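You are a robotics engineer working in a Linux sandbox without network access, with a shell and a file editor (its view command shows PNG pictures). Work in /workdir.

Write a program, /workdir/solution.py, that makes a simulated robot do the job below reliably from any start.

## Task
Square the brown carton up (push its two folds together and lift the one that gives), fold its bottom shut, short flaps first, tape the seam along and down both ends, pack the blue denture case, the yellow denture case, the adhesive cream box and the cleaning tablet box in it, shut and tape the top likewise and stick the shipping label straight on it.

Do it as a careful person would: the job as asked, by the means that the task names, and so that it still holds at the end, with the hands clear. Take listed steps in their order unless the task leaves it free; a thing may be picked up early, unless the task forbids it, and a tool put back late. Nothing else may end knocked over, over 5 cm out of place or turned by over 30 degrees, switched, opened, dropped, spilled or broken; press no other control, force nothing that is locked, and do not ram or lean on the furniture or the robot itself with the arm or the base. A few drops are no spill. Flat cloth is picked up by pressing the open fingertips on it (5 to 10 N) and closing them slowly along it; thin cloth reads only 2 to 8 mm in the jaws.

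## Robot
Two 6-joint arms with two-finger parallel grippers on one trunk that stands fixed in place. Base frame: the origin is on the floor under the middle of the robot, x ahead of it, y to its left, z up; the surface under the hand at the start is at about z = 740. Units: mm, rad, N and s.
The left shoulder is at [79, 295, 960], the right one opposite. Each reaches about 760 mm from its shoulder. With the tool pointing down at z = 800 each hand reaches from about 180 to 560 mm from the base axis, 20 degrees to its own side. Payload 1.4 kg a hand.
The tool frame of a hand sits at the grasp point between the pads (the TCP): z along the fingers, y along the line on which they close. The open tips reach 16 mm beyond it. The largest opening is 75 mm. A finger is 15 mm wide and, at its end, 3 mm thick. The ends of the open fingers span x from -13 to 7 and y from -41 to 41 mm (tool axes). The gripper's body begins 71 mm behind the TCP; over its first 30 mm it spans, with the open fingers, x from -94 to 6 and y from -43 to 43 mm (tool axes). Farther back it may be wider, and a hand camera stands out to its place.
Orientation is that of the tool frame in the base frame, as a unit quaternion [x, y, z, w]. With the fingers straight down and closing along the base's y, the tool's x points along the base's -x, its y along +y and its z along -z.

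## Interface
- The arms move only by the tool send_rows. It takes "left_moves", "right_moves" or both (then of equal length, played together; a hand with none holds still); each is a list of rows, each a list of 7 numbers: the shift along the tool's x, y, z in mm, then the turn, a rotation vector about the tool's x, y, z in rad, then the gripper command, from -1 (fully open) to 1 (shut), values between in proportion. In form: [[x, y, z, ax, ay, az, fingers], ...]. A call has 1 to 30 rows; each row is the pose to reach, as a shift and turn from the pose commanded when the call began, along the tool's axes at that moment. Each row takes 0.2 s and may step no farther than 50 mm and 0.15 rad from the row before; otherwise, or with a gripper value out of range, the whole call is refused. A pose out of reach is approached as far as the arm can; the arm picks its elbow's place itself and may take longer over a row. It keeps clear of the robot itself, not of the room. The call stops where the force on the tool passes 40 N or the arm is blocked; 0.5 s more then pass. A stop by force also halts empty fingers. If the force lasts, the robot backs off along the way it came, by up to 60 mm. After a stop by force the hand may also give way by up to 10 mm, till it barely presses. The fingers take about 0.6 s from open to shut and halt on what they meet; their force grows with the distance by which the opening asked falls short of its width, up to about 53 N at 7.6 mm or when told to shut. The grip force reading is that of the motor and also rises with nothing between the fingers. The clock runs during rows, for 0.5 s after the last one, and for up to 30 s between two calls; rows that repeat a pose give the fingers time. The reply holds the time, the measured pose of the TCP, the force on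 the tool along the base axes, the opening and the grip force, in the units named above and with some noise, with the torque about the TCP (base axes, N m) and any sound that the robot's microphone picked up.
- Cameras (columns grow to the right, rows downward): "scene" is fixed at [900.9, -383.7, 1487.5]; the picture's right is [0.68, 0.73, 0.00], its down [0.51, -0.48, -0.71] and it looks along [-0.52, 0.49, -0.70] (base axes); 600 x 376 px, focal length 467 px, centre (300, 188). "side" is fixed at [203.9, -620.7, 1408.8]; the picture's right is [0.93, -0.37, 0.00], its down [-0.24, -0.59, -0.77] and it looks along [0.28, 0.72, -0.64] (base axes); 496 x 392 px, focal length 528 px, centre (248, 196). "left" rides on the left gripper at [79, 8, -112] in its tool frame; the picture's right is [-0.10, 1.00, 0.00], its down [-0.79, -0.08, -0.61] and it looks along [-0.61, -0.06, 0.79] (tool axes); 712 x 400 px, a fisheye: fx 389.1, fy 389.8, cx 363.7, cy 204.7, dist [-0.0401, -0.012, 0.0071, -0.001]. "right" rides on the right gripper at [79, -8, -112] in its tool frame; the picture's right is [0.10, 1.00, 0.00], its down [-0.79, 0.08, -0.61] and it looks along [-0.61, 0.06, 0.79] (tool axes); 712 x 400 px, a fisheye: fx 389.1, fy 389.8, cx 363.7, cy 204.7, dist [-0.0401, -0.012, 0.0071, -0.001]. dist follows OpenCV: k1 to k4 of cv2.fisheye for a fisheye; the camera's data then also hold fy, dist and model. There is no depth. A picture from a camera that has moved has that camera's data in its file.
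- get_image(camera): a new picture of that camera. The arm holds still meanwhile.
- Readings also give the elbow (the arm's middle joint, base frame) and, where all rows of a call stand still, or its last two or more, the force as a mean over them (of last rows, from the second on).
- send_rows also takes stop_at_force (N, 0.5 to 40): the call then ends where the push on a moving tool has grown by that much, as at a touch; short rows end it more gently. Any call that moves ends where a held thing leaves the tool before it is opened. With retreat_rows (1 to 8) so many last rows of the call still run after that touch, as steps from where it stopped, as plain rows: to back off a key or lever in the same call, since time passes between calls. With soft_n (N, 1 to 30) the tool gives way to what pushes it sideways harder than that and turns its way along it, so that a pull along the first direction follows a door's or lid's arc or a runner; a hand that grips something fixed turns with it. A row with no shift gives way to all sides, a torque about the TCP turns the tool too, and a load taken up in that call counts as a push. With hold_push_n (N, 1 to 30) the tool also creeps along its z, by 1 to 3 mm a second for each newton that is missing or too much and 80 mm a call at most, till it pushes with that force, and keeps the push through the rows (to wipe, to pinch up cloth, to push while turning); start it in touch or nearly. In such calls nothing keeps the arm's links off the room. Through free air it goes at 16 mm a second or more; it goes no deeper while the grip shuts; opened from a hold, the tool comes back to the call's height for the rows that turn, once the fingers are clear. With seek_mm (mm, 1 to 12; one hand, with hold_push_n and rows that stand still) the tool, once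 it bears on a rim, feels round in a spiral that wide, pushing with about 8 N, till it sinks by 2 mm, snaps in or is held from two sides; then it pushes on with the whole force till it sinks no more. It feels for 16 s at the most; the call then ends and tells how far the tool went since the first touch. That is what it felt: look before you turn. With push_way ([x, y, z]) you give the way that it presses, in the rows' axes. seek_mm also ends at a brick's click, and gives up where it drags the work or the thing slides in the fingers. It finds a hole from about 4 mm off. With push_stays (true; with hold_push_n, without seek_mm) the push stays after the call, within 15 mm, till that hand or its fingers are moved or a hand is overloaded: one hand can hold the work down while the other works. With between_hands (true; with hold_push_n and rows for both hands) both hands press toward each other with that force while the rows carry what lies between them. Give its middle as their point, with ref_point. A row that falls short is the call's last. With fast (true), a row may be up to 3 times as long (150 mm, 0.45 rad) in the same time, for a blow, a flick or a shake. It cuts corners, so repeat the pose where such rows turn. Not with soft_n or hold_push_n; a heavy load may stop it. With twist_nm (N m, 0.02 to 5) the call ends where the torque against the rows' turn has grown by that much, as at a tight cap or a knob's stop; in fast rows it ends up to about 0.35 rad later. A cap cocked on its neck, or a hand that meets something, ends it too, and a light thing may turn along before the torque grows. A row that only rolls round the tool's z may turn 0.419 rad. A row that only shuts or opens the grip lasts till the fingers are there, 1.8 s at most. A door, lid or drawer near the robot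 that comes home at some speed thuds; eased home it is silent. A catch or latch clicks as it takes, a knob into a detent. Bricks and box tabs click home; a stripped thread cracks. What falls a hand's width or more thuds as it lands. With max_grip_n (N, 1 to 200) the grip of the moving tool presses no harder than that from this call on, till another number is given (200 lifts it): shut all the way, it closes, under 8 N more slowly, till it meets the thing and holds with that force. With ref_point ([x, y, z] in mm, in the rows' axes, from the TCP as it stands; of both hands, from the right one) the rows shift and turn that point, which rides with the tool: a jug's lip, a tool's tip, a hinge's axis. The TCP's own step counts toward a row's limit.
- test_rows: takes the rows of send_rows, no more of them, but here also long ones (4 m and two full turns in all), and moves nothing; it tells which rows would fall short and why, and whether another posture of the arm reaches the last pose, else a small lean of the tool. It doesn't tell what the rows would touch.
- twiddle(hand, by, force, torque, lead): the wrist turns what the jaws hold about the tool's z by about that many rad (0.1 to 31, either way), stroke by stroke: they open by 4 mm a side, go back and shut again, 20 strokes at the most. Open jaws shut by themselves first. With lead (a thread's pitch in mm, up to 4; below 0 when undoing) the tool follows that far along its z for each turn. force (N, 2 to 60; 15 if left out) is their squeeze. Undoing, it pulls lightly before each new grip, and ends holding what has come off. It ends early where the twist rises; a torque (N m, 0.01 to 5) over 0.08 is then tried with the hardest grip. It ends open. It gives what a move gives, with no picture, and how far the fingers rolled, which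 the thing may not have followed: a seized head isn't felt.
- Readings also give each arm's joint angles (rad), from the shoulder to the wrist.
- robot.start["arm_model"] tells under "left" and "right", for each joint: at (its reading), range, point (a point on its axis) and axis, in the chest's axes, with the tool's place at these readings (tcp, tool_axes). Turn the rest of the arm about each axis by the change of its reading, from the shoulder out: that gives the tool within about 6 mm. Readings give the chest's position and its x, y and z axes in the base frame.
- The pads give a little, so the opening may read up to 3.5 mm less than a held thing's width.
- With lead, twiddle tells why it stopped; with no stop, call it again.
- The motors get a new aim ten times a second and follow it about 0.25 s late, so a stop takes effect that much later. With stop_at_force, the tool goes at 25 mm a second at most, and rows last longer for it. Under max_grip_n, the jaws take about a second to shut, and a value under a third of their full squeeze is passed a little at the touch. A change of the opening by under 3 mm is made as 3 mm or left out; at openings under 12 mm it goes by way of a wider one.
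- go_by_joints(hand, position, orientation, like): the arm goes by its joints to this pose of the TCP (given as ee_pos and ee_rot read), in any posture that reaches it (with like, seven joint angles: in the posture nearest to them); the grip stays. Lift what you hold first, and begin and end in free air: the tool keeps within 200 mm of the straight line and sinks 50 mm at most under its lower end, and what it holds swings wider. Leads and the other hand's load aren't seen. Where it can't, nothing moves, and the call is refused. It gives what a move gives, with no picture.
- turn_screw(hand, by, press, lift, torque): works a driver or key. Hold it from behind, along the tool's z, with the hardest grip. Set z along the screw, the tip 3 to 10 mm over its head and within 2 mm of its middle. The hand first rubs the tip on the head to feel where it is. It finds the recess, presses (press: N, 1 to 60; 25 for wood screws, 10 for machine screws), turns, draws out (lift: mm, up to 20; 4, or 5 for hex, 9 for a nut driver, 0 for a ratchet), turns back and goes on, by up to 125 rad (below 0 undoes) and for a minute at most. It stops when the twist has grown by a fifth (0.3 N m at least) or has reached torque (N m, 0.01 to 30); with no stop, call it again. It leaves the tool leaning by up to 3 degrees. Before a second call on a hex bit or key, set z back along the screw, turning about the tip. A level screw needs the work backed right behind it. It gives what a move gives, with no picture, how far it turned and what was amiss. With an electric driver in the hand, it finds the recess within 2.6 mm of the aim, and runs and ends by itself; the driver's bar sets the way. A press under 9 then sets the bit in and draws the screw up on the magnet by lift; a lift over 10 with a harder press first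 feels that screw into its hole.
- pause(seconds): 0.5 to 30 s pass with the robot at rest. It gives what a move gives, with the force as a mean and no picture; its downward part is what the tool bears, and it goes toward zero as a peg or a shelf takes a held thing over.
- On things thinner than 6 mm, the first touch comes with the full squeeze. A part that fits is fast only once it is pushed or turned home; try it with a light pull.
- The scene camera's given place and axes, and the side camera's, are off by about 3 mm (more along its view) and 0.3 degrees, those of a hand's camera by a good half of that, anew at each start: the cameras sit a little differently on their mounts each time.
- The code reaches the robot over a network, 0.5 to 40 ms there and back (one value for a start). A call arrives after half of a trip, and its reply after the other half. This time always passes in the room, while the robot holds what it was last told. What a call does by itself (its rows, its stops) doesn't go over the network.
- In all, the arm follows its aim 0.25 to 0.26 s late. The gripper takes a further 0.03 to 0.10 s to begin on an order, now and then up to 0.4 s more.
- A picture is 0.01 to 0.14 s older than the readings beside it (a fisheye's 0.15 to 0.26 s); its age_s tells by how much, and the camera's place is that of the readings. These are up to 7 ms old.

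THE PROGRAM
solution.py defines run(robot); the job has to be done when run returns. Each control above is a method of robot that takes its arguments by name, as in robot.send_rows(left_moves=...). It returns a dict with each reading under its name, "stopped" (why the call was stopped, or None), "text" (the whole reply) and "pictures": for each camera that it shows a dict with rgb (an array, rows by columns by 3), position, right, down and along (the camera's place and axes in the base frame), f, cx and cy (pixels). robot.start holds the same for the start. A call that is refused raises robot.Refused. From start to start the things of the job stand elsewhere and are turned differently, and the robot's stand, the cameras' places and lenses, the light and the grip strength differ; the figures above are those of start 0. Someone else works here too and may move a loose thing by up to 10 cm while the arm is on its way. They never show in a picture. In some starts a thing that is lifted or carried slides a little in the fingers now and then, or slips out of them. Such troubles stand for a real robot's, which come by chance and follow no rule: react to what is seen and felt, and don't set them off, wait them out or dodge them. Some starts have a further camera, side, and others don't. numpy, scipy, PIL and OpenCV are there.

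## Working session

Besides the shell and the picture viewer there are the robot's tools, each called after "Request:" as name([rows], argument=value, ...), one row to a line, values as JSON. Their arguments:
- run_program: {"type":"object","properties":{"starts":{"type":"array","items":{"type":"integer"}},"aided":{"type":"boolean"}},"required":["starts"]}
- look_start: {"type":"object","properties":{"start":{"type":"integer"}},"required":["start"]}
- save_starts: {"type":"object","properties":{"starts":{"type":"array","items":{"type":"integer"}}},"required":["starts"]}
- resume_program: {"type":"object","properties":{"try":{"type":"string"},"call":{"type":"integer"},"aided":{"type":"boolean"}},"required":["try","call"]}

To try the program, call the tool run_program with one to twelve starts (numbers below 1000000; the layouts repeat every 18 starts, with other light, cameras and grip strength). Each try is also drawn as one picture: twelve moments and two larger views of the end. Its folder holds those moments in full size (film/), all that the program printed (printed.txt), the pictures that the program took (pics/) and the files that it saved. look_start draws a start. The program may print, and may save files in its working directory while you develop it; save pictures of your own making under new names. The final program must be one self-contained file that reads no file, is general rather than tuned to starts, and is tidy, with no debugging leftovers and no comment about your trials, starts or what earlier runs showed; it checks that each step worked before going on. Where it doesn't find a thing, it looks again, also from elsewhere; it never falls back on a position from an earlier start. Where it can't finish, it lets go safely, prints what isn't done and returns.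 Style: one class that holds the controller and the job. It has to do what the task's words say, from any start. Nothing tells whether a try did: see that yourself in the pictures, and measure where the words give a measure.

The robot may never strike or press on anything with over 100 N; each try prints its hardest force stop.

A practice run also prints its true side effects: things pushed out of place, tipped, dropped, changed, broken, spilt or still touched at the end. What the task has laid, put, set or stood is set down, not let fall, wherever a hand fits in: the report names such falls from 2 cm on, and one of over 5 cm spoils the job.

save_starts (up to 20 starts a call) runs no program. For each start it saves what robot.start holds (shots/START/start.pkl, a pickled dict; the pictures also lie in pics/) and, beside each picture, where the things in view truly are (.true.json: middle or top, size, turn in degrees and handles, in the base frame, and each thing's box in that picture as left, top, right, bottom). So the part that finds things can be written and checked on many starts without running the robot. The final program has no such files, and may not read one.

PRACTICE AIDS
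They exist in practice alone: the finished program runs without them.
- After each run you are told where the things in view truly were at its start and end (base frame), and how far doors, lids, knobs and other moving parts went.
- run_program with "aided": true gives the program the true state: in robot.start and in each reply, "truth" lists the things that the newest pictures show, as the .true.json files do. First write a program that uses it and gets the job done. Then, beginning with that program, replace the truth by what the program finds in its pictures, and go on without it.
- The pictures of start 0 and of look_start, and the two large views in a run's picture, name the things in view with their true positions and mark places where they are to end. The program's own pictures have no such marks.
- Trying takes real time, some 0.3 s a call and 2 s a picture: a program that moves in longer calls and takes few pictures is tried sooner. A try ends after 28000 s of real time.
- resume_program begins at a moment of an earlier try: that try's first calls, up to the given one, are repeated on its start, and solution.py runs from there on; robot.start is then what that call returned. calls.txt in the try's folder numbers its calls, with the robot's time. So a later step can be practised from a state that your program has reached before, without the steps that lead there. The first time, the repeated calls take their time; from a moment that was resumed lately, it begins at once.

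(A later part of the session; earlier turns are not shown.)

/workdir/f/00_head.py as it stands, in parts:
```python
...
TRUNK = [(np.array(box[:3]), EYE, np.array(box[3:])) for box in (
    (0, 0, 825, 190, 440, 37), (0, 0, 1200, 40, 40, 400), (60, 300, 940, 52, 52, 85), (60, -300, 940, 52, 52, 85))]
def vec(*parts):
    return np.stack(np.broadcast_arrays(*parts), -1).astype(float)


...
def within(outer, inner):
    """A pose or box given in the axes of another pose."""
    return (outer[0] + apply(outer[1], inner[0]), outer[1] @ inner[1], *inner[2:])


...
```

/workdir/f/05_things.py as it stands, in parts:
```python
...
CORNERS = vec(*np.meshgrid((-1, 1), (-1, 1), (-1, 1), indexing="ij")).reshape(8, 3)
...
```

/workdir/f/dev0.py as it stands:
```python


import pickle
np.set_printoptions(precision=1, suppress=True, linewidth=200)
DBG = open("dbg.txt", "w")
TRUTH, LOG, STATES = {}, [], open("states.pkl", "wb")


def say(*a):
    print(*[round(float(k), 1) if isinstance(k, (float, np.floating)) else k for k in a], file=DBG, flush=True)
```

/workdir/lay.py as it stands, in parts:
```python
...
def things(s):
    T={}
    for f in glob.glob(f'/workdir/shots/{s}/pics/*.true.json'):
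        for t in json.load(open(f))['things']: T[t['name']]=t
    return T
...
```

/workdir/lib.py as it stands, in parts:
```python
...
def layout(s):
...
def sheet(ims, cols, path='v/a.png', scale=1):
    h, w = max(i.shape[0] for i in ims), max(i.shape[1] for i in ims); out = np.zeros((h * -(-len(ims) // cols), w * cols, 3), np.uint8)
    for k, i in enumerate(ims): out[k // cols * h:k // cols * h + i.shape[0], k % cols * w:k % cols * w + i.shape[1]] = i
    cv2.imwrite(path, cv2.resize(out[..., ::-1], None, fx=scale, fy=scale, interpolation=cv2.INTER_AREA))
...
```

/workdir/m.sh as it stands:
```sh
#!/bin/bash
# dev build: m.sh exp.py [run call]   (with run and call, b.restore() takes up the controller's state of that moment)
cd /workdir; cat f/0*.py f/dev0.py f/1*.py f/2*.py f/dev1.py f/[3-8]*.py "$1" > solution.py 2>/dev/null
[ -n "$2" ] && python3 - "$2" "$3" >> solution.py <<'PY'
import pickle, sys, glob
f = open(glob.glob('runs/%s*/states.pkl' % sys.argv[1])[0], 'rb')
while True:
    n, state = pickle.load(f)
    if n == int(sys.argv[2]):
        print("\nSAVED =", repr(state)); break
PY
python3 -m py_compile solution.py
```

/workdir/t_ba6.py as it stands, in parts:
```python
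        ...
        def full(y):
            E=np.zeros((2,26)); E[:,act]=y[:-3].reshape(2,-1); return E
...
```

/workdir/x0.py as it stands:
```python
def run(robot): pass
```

```bash
cd /workdir && cat src/sq.py src/turn.py src/gun.py; cat t_cal.py t_loc.py fake.py d.sh
```

```text
TIP = vec(0, 0, 16)


def flatframe(T):
    f = T["front bottom flap"]
    v = vec(*f["axis"]); v[2] = 0; v = unit(v); u = np.cross(v, EZ)
    c = vec(*f["pivot"]) + 48 * u - 70 * v; c[2] = TABLE
    return c, u, v


def gcmd(opening):
    return 2 * (75 - opening) / 75 - 1


def at(h, t, R, F=(0, 0, 0), off=TIP):
    return bear(h, t - R @ off, R, (vec(*F), t))


def square(b, top=148, zl=0.0, zr=8.5, shift=90):
    OFF = {"left": TIP, "right": vec(0, -13, 16)}
    tip = lambda h: b.pose(h)[0] + b.pose(h)[1] @ OFF[h]
    A = lambda h, t, F=(0, 0, 0): at(h, t, R[h], F, OFF[h])
    c, u, v = flatframe(b.truth)
    yaw = deg(np.arctan2(u[1], u[0]))
    R = {"left": rot(u, -30) @ down(yaw, 10), "right": rot(u, 20) @ down(yaw, 20)}
    P = {h: c + v * 190 * SIDE[h] for h in HANDS}
    b.move(left=A("left", P["left"] + EZ * 60) + (1,), right=A("right", P["right"] + EZ * 60) + (gcmd(26),))
    b.move(**{h: A(h, P[h] + EZ * 15) for h in HANDS}, step=15)
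    b.move(**{h: A(h, P[h], (0, 0, -4)) for h in HANDS}, step=5)
    z0 = {h: tip(h)[2] for h in HANDS}
    Z = {"left": z0["left"] + zl, "right": z0["right"] + zr}
    off = {h: 0.0 for h in HANDS}
    for y in (187, 184, 181, 178, 174, 170, 166, 162):
        b.move(**{h: A(h, (c + v * y * SIDE[h]) * vec(1, 1, 0) + EZ * (Z[h] + off[h])) for h in HANDS}, step=5)
        for h in HANDS:
            off[h] += 0.7 * (Z[h] - tip(h)[2])
    T = {h: tip(h) for h in HANDS}
    say("tips", T, z0)
    L = lambda y, z, fy=0, fz=0: A("left", T["left"] + v * y + EZ * z, v * fy + EZ * fz)
    Rt = lambda y, z, fy=0, fz=0: A("right", T["right"] + v * y + EZ * z, v * fy + EZ * fz)
    b.move(left=L(0, 0, -7, -0.6), right=Rt(0, 0, 8, -1), step=8)
    b.move(right=Rt(0, 30, 8), step=8)
    for f in (12, 16, 20, 23, 26, 29, 32, 35):
        b.move(left=L(0, 0, -f * 0.9, -2), right=Rt(0, 30, f, -0.08 * f), step=10); b.angles(f)
        if b.truth["left wall"]["now"] > 5:
            break
    arc = lambda a, s=0, fy=0, fz=0, dz=0: Rt(140 - 140 * np.cos(rad(a)) - s, 140 * np.sin(rad(a)) - 10 + dz, fy, fz)
    for a, f in ((17, 19), (24, 17), (32, 13), (40, 9), (50, 6), (60, 3)):
        b.move(left=L(0, 0, -f, -3), right=arc(a, 0, f, -f * np.tan(rad(a / 3)), 5), step=12); b.angles(a); b.show(a, ["right"])
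    b.move(left=L(0, 4), right=arc(60))
    b.move(left=L(-shift, 4), right=arc(60, shift), step=10); b.show("shift"); b.angles()
    for a in (75, 90, 100):
        b.move(right=arc(a, shift, 1), step=10); b.show(a, ["right"]); b.angles()
    b.move(right=arc(100, shift, 1, -5, -3), step=5); b.show("press", ["right"]); b.angles()
    b.move(left=L(-shift + 20, 50), step=15)
    b.move(left=L(-shift + 60, 200))
    for a in (110, 120, 130, 138):
        b.move(right=arc(a, shift, 2, -3, 3), step=10); b.show(a, ["right"]); b.angles()
    b.wait(15)
    for a in (135, 120, 105, 90):
        b.move(right=arc(a, shift, 0, 0, 10), step=10); b.angles(a)
    b.move(right=arc(85, shift, 0, 0, 60), step=10); b.angles("free")


def thing_boxes(T):
    out = [T["wall"]] if "wall" in T else []
    for n, t in T.items():
        if n != "wall" and "size" in t and "centre" in t and len(t["size"]) == 3 and "carton" not in n and n != "label feeder":
            c, h = vec(*t["centre"]), vec(*t["size"]) / 2
            if n == "shipping label":
                c, h = c * (1, 1, 0) + (0, 0, 778) + rot(EZ, t["yaw"]) @ vec(0, 13, 0), vec(60, 72, 38)
            out.append((c, rot(EZ, t["yaw"]), h))
    return out


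def room_gap(h, p, R, opening, boxes, table=True):
    c, r, m = balls(h, p, R, opening)
    g = min([m.min() * 150] + [box_gap(c, r, B).min() - 10 for B in BODY] + [box_gap(c, r, B).min() for B in boxes] + [(c[..., 2] - r).min() - TABLE if table else 1e3])
    return g, c, r


def plan_turn(c0, C0, c1, C1, boxes, grip, share=1.0):
    w = rotvec(C1 @ C0.T)
    ks = np.linspace(0, 1, 5)
    D = Rot.from_rotvec(ks[:, None] * w).as_matrix()
    Dh = Rot.from_rotvec(ks[:, None] * w * share).as_matrix()
    Cs = D @ C0
    cs = c0 + (c1 - c0) * ks[:, None]
    cs[:, 2] = TABLE + np.abs(Cs[:, 2, :]) @ vec(95, 70, 120)
    out = {}
    for h in HANDS:
        s = SIDE[h]
        wide = h == "right"
        def poses(x):
            y = vec(0, np.cos(rad(x[0])), np.sin(rad(x[0])))
            R = Cs @ frame(-s * EX * np.cos(rad(x[1])) + np.cross(EX, y) * np.sin(rad(x[1])), y)
            if not wide:
                R = Rot.from_rotvec(ks[:, None] * w * x[3]).as_matrix() @ R[0] @ rot(EZ, x[2])
            return cs + Cs @ vec(95 * s, *grip) - R @ TIP, R
        def score(x):
            p, R = poses(x)
            g, c, r = room_gap(h, p, R, 70 * wide, boxes)
            loc = (c - cs[:, None]) @ Cs
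            dist = np.linalg.norm(loc[0] - vec(95 * s, *grip), axis=-1)
            own = box_gap(loc, r, (np.zeros(3), np.eye(3), vec(95, 70, 120)))
            return min(g, (own[:, TIPS:] / np.minimum(dist[TIPS:] / 120, 1)).min(), 30 + 100 * (abs(np.cos(rad(x[0]))) - 0.7) if wide else 35 + 5 * x[3])
        x, sc = search(score, (-90, -70, -180, 0.3), (270, 70, 180, 1))
        say("turn", h, x, sc)
        out[h] = poses(x)
    return out, cs, Cs


def transit(b, h, p, R, boxes, g=None, extra=None):
    """Goes through free air along a curve in joint space that keeps clear of things."""
    o = HANDS[h == "left"]
    op = lambda k: (1 - b.grip[k]) * 37.5
    oc, orad, _ = balls(o, b.goal[o][0][None], b.goal[o][1][None], op(o))
    q0, q1 = ik(h, *b.goal[h])[0], ik(h, p, R)[0]
    opening = max(op(h), 0 if g is None else (1 - g) * 37.5)
    def curve(x, n):
        t = np.linspace(0, 1, n)[:, None]
        return q0 + (q1 - q0) * t + 3 * t * (1 - t) * ((1 - t) * x[:6] + t * x[6:])
    def gaps(x):
        q = curve(x, 21)
        P, Rs = chain(h, q)[:2]
        c, r, m = balls(h, P, Rs, opening)
        m = np.minimum(m, np.minimum(q - Q_MIN, Q_MAX - q).min(1))
        if extra is not None:
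            c, r = np.concatenate([c, P[:, None] + extra[:, :3] @ Rs.transpose(0, 2, 1)], 1), np.r_[r, extra[:, 3]]
        return np.min([m * 300, (c[..., 2] - r).min(1) - TABLE, ball_gap(c, r, oc, orad).min((1, 2))] + [box_gap(c, r, B).min(1) for B in BODY + boxes], 0), P
    def score(x):
        G, P = gaps(x)
        s = np.r_[0, np.cumsum(np.linalg.norm(np.diff(P, axis=0), axis=1))]
        want = np.minimum(35, np.minimum(G[0] + 0.25 * s, G[-1] + 0.25 * (s[-1] - s)))
        return min((G - want).min(), 0) - 3 * np.abs(x).sum() - s[-1] / 100
    x = np.zeros(12)
    if gaps(x)[0].min() < 35:
        best = score(x)
        for size in (0.4, 1.0):
            y, sc = search(score, [-size] * 12, [size] * 12, rounds=10, size=60)
            if sc > best:
                x, best = y, sc
            if best > -15:
                break
        say("transit", h, round(best), gaps(x)[0].round())
    n = int(np.abs(np.diff(curve(x, 21), axis=0)).max(1).sum() / 0.07) + 2
    return b.move(**{h: [(a, A, g) for a, A in zip(*chain(h, curve(x, n)[1:])[:2])]}, step=45, turn=0.145)


def quarter(b, c0, C0, c1, C1, grip, squeeze=4):
    boxes = thing_boxes(b.truth)
    out, cs, Cs = plan_turn(c0, C0, c1, C1, boxes, grip)
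    X = C0[:, 0]
    own = [(c0, C0, vec(95, 70, 120))]
    for h in HANDS:
        p, R = out[h]
        transit(b, h, p[0] + X * SIDE[h] * 30, R[0], boxes + own, gcmd(70 * (h == 'right')))
    def W(k, f, out_by=0, dz=0):
        return {h: bear(h, out[h][0][k] + Cs[k][:, 0] * SIDE[h] * out_by + EZ * dz, out[h][1][k], (-f * SIDE[h] * Cs[k][:, 0], out[h][0][k] + out[h][1][k] @ TIP)) for h in HANDS}
    b.move(**W(0, 0), step=8)
    b.move(**W(0, squeeze), step=8); b.show("pinch"); b.angles()
    for k in range(5):
        b.move(**W(k, squeeze, 0, 20), step=12, turn=0.08); b.angles(k)
    b.look("side", "scene")
    b.move(**W(4, squeeze, 0, -5), step=6); b.show("down"); b.angles()
    b.move(**W(4, 0, 30, -3), step=8); b.angles("free")


def hoist(b, c0, C0, end, c1, yaw1, sag=8):
    """end: -1 bottom, +1 top flap. C0: carton axes with Y up. Stands the carton with that end up."""
    boxes = thing_boxes(b.truth)
    X, up, out = C0[:, 0], C0[:, 1], C0[:, 2] * end
    axis = np.cross(out, up)
    dyaw = yaw1 - deg(np.arctan2(-out[1], -out[0]))
    hinge0 = c0 + up * 70 + out * 48
    back = rot(EZ, dyaw) @ -out
    hinge1 = c1 * (1, 1, 0) + EZ * (TABLE + 168) + back * 70
    ks = np.array([0, 0, 0.5, 1, 1, 1, 1, 1])
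    edge = hinge1 - back * 140 - EZ * 168
    arc = [edge + back * (140 * np.sin(a) - 168 * np.cos(a)) + EZ * (168 * np.sin(a) + 140 * np.cos(a)) for a in rad((57, 57, 68, 79, 90))]
    top = arc[0] + EZ * 18
    hinges = np.array([hinge0, hinge0 + EZ * 30, (hinge0 + top) / 2 + EZ * 25, top] + [a + EZ * 3 for a in arc[1:]])
    def poses(x, side):
        bend, slant, along = x
        R0 = frame(-out * np.cos(rad(slant)) + X * np.sin(rad(slant)), up * side)
        tilt = bend + (90 - bend) * ks
        D = turns(EZ, rad(dyaw * ks)) @ turns(axis, rad(tilt))
        p, R = hinges + D @ (out * 48 + X * along), D @ R0
        p[0] = hinge0 + out * 70 + X * along + D[0] @ (-out * 22 + up * (38 * np.tan(rad(bend)) + 20 - 37))
        return p, R
    def score(x, h, side):
        p, R = poses(x, side)
        g, c, r = room_gap(h, p, R, 40, boxes)
        c0_, r0_, _ = balls(h, p[:1], R[:1], 75)
        walls = min(box_gap(c0_, r0_, (c0 + X * s * 95, C0, vec(2, 70, 118))).min() for s in (-1, 1))
        return min(g, walls + 15, box_gap(c0_[:, 26:], r0_[26:], (c0, C0, vec(95, 70, 120))).min(), 45) - 0.3 * x[0] - 0.1 * abs(x[2])
    found = [(search(lambda x: score(x, h, side), (10, -60, -40), (45, 60, 40), rounds=4, size=42), h, side) for h in HANDS for side in (-1, 1)]
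    say("hoist", found)
    (x, sc), h, side = max(found, key=lambda f: f[0][1])
    p, R = poses(x, side)
    transit(b, h, p[0] - R[0][:, 2] * 60, R[0], boxes + [(c0, C0, vec(95, 70, 120))], -1)
    b.move(**{h: (p[0], R[0])}, step=15); b.angles("in")
    b.move(**{h: [(p[1], R[1], -0.5)] + [(None, None, 1)] * 4}, step=10); b.angles("shut"); b.show("shut", [h])
    for k in range(2, 8):
        b.move(**{h: (p[k], R[k])}, step=12, turn=0.08); b.angles(k); b.show(k, [h])
    b.move(**{h: [(None, None, 0.2)] * 3}); b.angles("open")
    b.move(**{h: (p[7] + EZ * 70,)}, step=15); b.angles("free")
    return h


def gun_grip(c, yaw, flip, a, gam):
    G = rot(EZ, yaw)
    return c + G @ vec(a, -15, -7), G @ frame(-EZ * np.cos(rad(gam)) + EX * np.sin(rad(gam)), EY * flip)


def gun_balls(flip, a, gam):
    S = np.array([(x, -15, 0, 18) for x in (-140, -112, -84, -56)] + [(35, 12, 0, 56), (-20, -15, -10, 22), (95, -30, -22, 12), (125, -25, 0, 14)] + [(142, -47, z, 13) for z in (-17, 0, 17)], float)
    p, R = gun_grip(np.zeros(3), 0, flip, a, gam)
    return np.column_stack([(S[:, :3] - p) @ R, S[:, 3]])


def take_gun(b, c, yaw, flip, a, gam, boxes):
    p, R = gun_grip(c, yaw, flip, a, gam)
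    transit(b, "left", p - R[:, 2] * 70, R, boxes + [(c, rot(EZ, yaw), vec(153, 62, 29))], gcmd(55))
    b.move(left=(p - R[:, 2] * 35,), step=15); b.settle("left", 1); b.look("left")
    b.move(left=(p, R), step=8); b.show("at", ["left"])
    b.move(left=[(None, None, 1)] * 4); b.show("shut", ["left"])


def loaded(c, yaw, flip, a, gam, up=0, share=1.0):
    p, R = gun_grip(c + EZ * up, yaw, flip, a, gam)
    return bear("left", p, R, (EZ * 4.5 * share, c + rot(EZ, yaw) @ vec(30, 0, 0)))


def gun_truth(b):
    b.look("side"); b.look("scene")
    g = b.truth["red tape gun"]; say(g)
    return vec(*g["centre"]), g["yaw"]


def turn_gun(b, c, yaw, spot, yaw1, flip, boxes):
    """Lays the gun down with its grip at that spot."""
    a, gam = -60, 0
    take_gun(b, c, yaw, flip, a, gam, boxes)
    g0 = c + rot(EZ, yaw) @ vec(a, -15, 0)
    at = lambda k: (g0 + (spot - g0) * k - rot(EZ, yaw + (yaw1 - yaw) * k) @ vec(a, -15, 0), yaw + (yaw1 - yaw) * k)
    b.move(left=loaded(c, yaw, flip, a, gam, 15), step=6)
    b.move(left=[loaded(*at(k), flip, a, gam, 15) for k in np.linspace(0, 1, 6)[1:]], step=12, turn=0.08); b.show("turned", ["left"])
    b.move(left=loaded(*at(1), flip, a, gam, 0, 0), step=5)
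    b.move(left=[(None, None, gcmd(55))] * 3)
    b.move(left=(b.goal["left"][0] + EZ * 70,), step=15)
    return at(1)
from lib import *
import time, pickle
np.set_printoptions(precision=1, suppress=True, linewidth=220)
OUT = {}
for s in map(int, sys.argv[1:]):
    A = views('083_start%d' % s); b = packer(s % 18); vars(b).update(states('083_start%d' % s)[50]); del b.things['clutter']
    V = A[3:31]; T = {}; b.home = dict(left=A[0]["angles"], right=A[1]["angles"])
    for v in A: T.update(v['T'])
    t = time.time(); b.calibrate(V); b.balance(V)
    f = flat_of(T); ft = vec(*f[0][:2], heading(f[1][:, 0]), 0)
    x, q = b.fit('carton', flat_panels, ft + (6, -5, 2, 0), (20, 20, 6, 15), V)
    print(s, 'flat', x - ft, round(q, 2), '%.1f s' % (time.time() - t)); print('   ', b.error['left']); print('   ', b.error['right'])
    OUT[s] = dict(error=b.error, poses=[v['pose'] for v in V], flat=x, grey=b.grey)
pickle.dump(OUT, open('cal.pkl', 'wb'))
from lib import *
import pickle, time
C = pickle.load(open('cal.pkl', 'rb')); B = pickle.load(open('bench.pkl', 'rb'))
def loaded(s):
    A = views('083_start%d' % s); b = packer(s % 18); vars(b).update(states('083_start%d' % s)[50]); del b.things['clutter']
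    T = {}
    for v in A: T.update(v['T'])
    b.error, b.grey = C[s]['error'], C[s]['grey']
    for v in A:
        if v['camera'] in HANDS: v['pose'] = b.lens(v['camera'], v['angles'], b.error[v['camera']])
    b.balance(A)
    return b, A, T
if __name__ == '__main__':
  for s in C:
    b, A, T = loaded(s); V = A[3:33]; t = time.time()
    n = b.find_bench(V[::2], C[s]['flat'][:3] + (24, 14, -5), (35, 40, 20)); out = [s, 'bench', n - vec(*B[s % 18][0][:2], heading(B[s % 18][1][:, 0]))]
    models = {n: lambda x, y, yaw, n=n: shape(n, level(x, y, yaw, TABLE + SHAPES[n][1])) for n in SHAPES}
    f = flat_of(T); off = C[s]['flat'][:2] - f[0][:2]
    for name, model in models.items():
        g = b.find(name, model, V); x, q = b.fit(name, model, g, (15, 15, 20), V)
        tr = T[{'label': 'shipping label', 'gun': 'red tape gun'}.get(name, name)]
        if name == 'label': b.things['feeder'] = (*level(*x, 778), vec(60, 40, 40))
        out += [name[:4], vec(*(x[:2] - off - tr['centre'][:2]), wrap(x[2] - tr['yaw'], 360 if name == 'gun' else 90)), round(q, 2)]
    print(*out, round(time.time() - t))
"""An ideal robot for offline use."""
import sys, json, time, pickle, numpy as np
from scipy.spatial.transform import Rotation as Rot
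class Fake:
    Refused = KeyError
    def __init__(s, start=5):
        s.start = pickle.load(open('shots/%d/start.pkl' % start, 'rb'))
        s.P = {h: (np.array(s.start[h + '_ee_pos']), Rot.from_quat(s.start[h + '_ee_rot']).as_matrix()) for h in ('left', 'right')}; s.truth = []; s.t = 0
    def reply(s):
        import solution as S
        r = dict(stopped=None, text="", pictures=s.start['pictures'], truth=s.truth, time=s.t)
        for h, (p, R) in s.P.items():
            r.update({h + "_ee_pos": list(p), h + "_ee_rot": list(Rot.from_matrix(R).as_quat()), h + "_opening": 20.0, h + "_grip_force": 0, h + "_contact_force": [0, 0, 0],
                      h + "_joint angles": np.insert(np.radians(S.solve(h, (p, R))[0]), 2, 0)})
        return r
    def send_rows(s, left_moves=None, right_moves=None, **k):
        s.t += 0.5 + 0.2 * len(left_moves or right_moves)
        for h, m in (("left", left_moves), ("right", right_moves)):
            if m:
                a = np.vstack([np.zeros(7), m]); assert len(m) <= 30 and np.linalg.norm(np.diff(a[:, :3], axis=0), axis=1).max() < 50
                assert (Rot.from_rotvec(a[1:, 3:6]) * Rot.from_rotvec(a[:-1, 3:6]).inv()).magnitude().max() < .15
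                p, R = s.P[h]; s.P[h] = p + R @ m[-1][:3], R @ Rot.from_rotvec(m[-1][3:6]).as_matrix()
        return s.reply()
    def go_by_joints(s, hand, position, orientation, **k):
        s.P[hand] = np.array(position), Rot.from_quat(orientation).as_matrix(); return s.reply()
    def pause(s, seconds): s.t += seconds; return s.reply()
    def get_image(s, **k): return s.reply()
#!/bin/bash
d=$(ls -d /workdir/runs/*/ | sort | tail -${2:-1}); for x in $d; do echo $x; sed -E 's/  +/ /g; s/\.0([], ])/\1/g; s/\.([] ])/\1/g; s/\[ /[/g; s/ \]/]/g; s/, / /g' $x/dbg.txt | cut -c1-${1:-200}; done
```

View /workdir/start0/pics/000_scene.png

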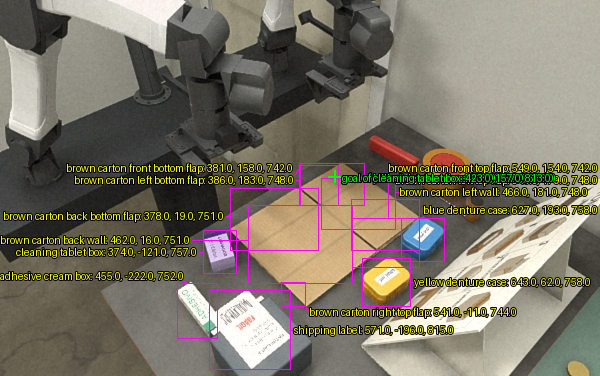

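```bash
cd /workdir && cat >> lib.py <<'EOF'
def top(boxes, spheres=(), text='', x=(100, 800), y=(-400, 700), mm=2.2):
    im = np.full((int((x[1] - x[0]) / mm), int((y[1] - y[0]) / mm), 3), 255, np.uint8)
    px = lambda p: np.int32(vec(y[1] - p[..., 1], x[1] - p[..., 0]) / mm)
    for k in range(-400, 801, 100):
        cv2.line(im, px(vec(k, -400)).tolist(), px(vec(k, 700)).tolist(), (225, 225, 225)); cv2.line(im, px(vec(0, k)).tolist(), px(vec(900, k)).tolist(), (225, 225, 225) if k else (150, 150, 150))
    col = {'blue': (0, 0, 255), 'yell': (220, 180, 0), 'clea': (160, 0, 200), 'adhe': (0, 160, 0), 'gun': (255, 0, 0), 'cart': (150, 90, 30)}
    for n, box in (boxes.items() if isinstance(boxes, dict) else [('', b) for b in boxes]):
        cv2.polylines(im, [cv2.convexHull(px(within(box[:2], (CORNERS * box[2], EYE))[0]))], True, col.get(n[:4], (90, 90, 90)), 1)
    for c, r in spheres:
        for p, k in zip(c.reshape(-1, 3), np.resize(r, c.size // 3)): cv2.circle(im, px(p).tolist(), int(k / mm), (0, 150, 150))
    cv2.putText(im, str(text), (5, 22), 0, 0.7, (0, 0, 0), 2); im[:, -1] = 0; im[-1] = 0
    return im
EOF
./m.sh x0.py; cat > t_x.py <<'EOF'
from lib import *
ims = []
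for s in range(18):
    b = layout(s); b.things['carton'] = (*b.flat, vec(118, 165, 8)); b.things['bench'] = within(b.bench, (vec(141, -7, 0), EYE, vec(306, 412, 0))); b.things['beam'] = TRUNK[0]
    b.things['leaflet'] = within(b.bench, (vec(335, 75, 0), EYE, vec(100, 210, 0)))
    ims.append(top(b.things, text=s, mm=2.6))
sheet(ims, 4)
EOF
python3 t_x.py
```

```text
(no output)
```

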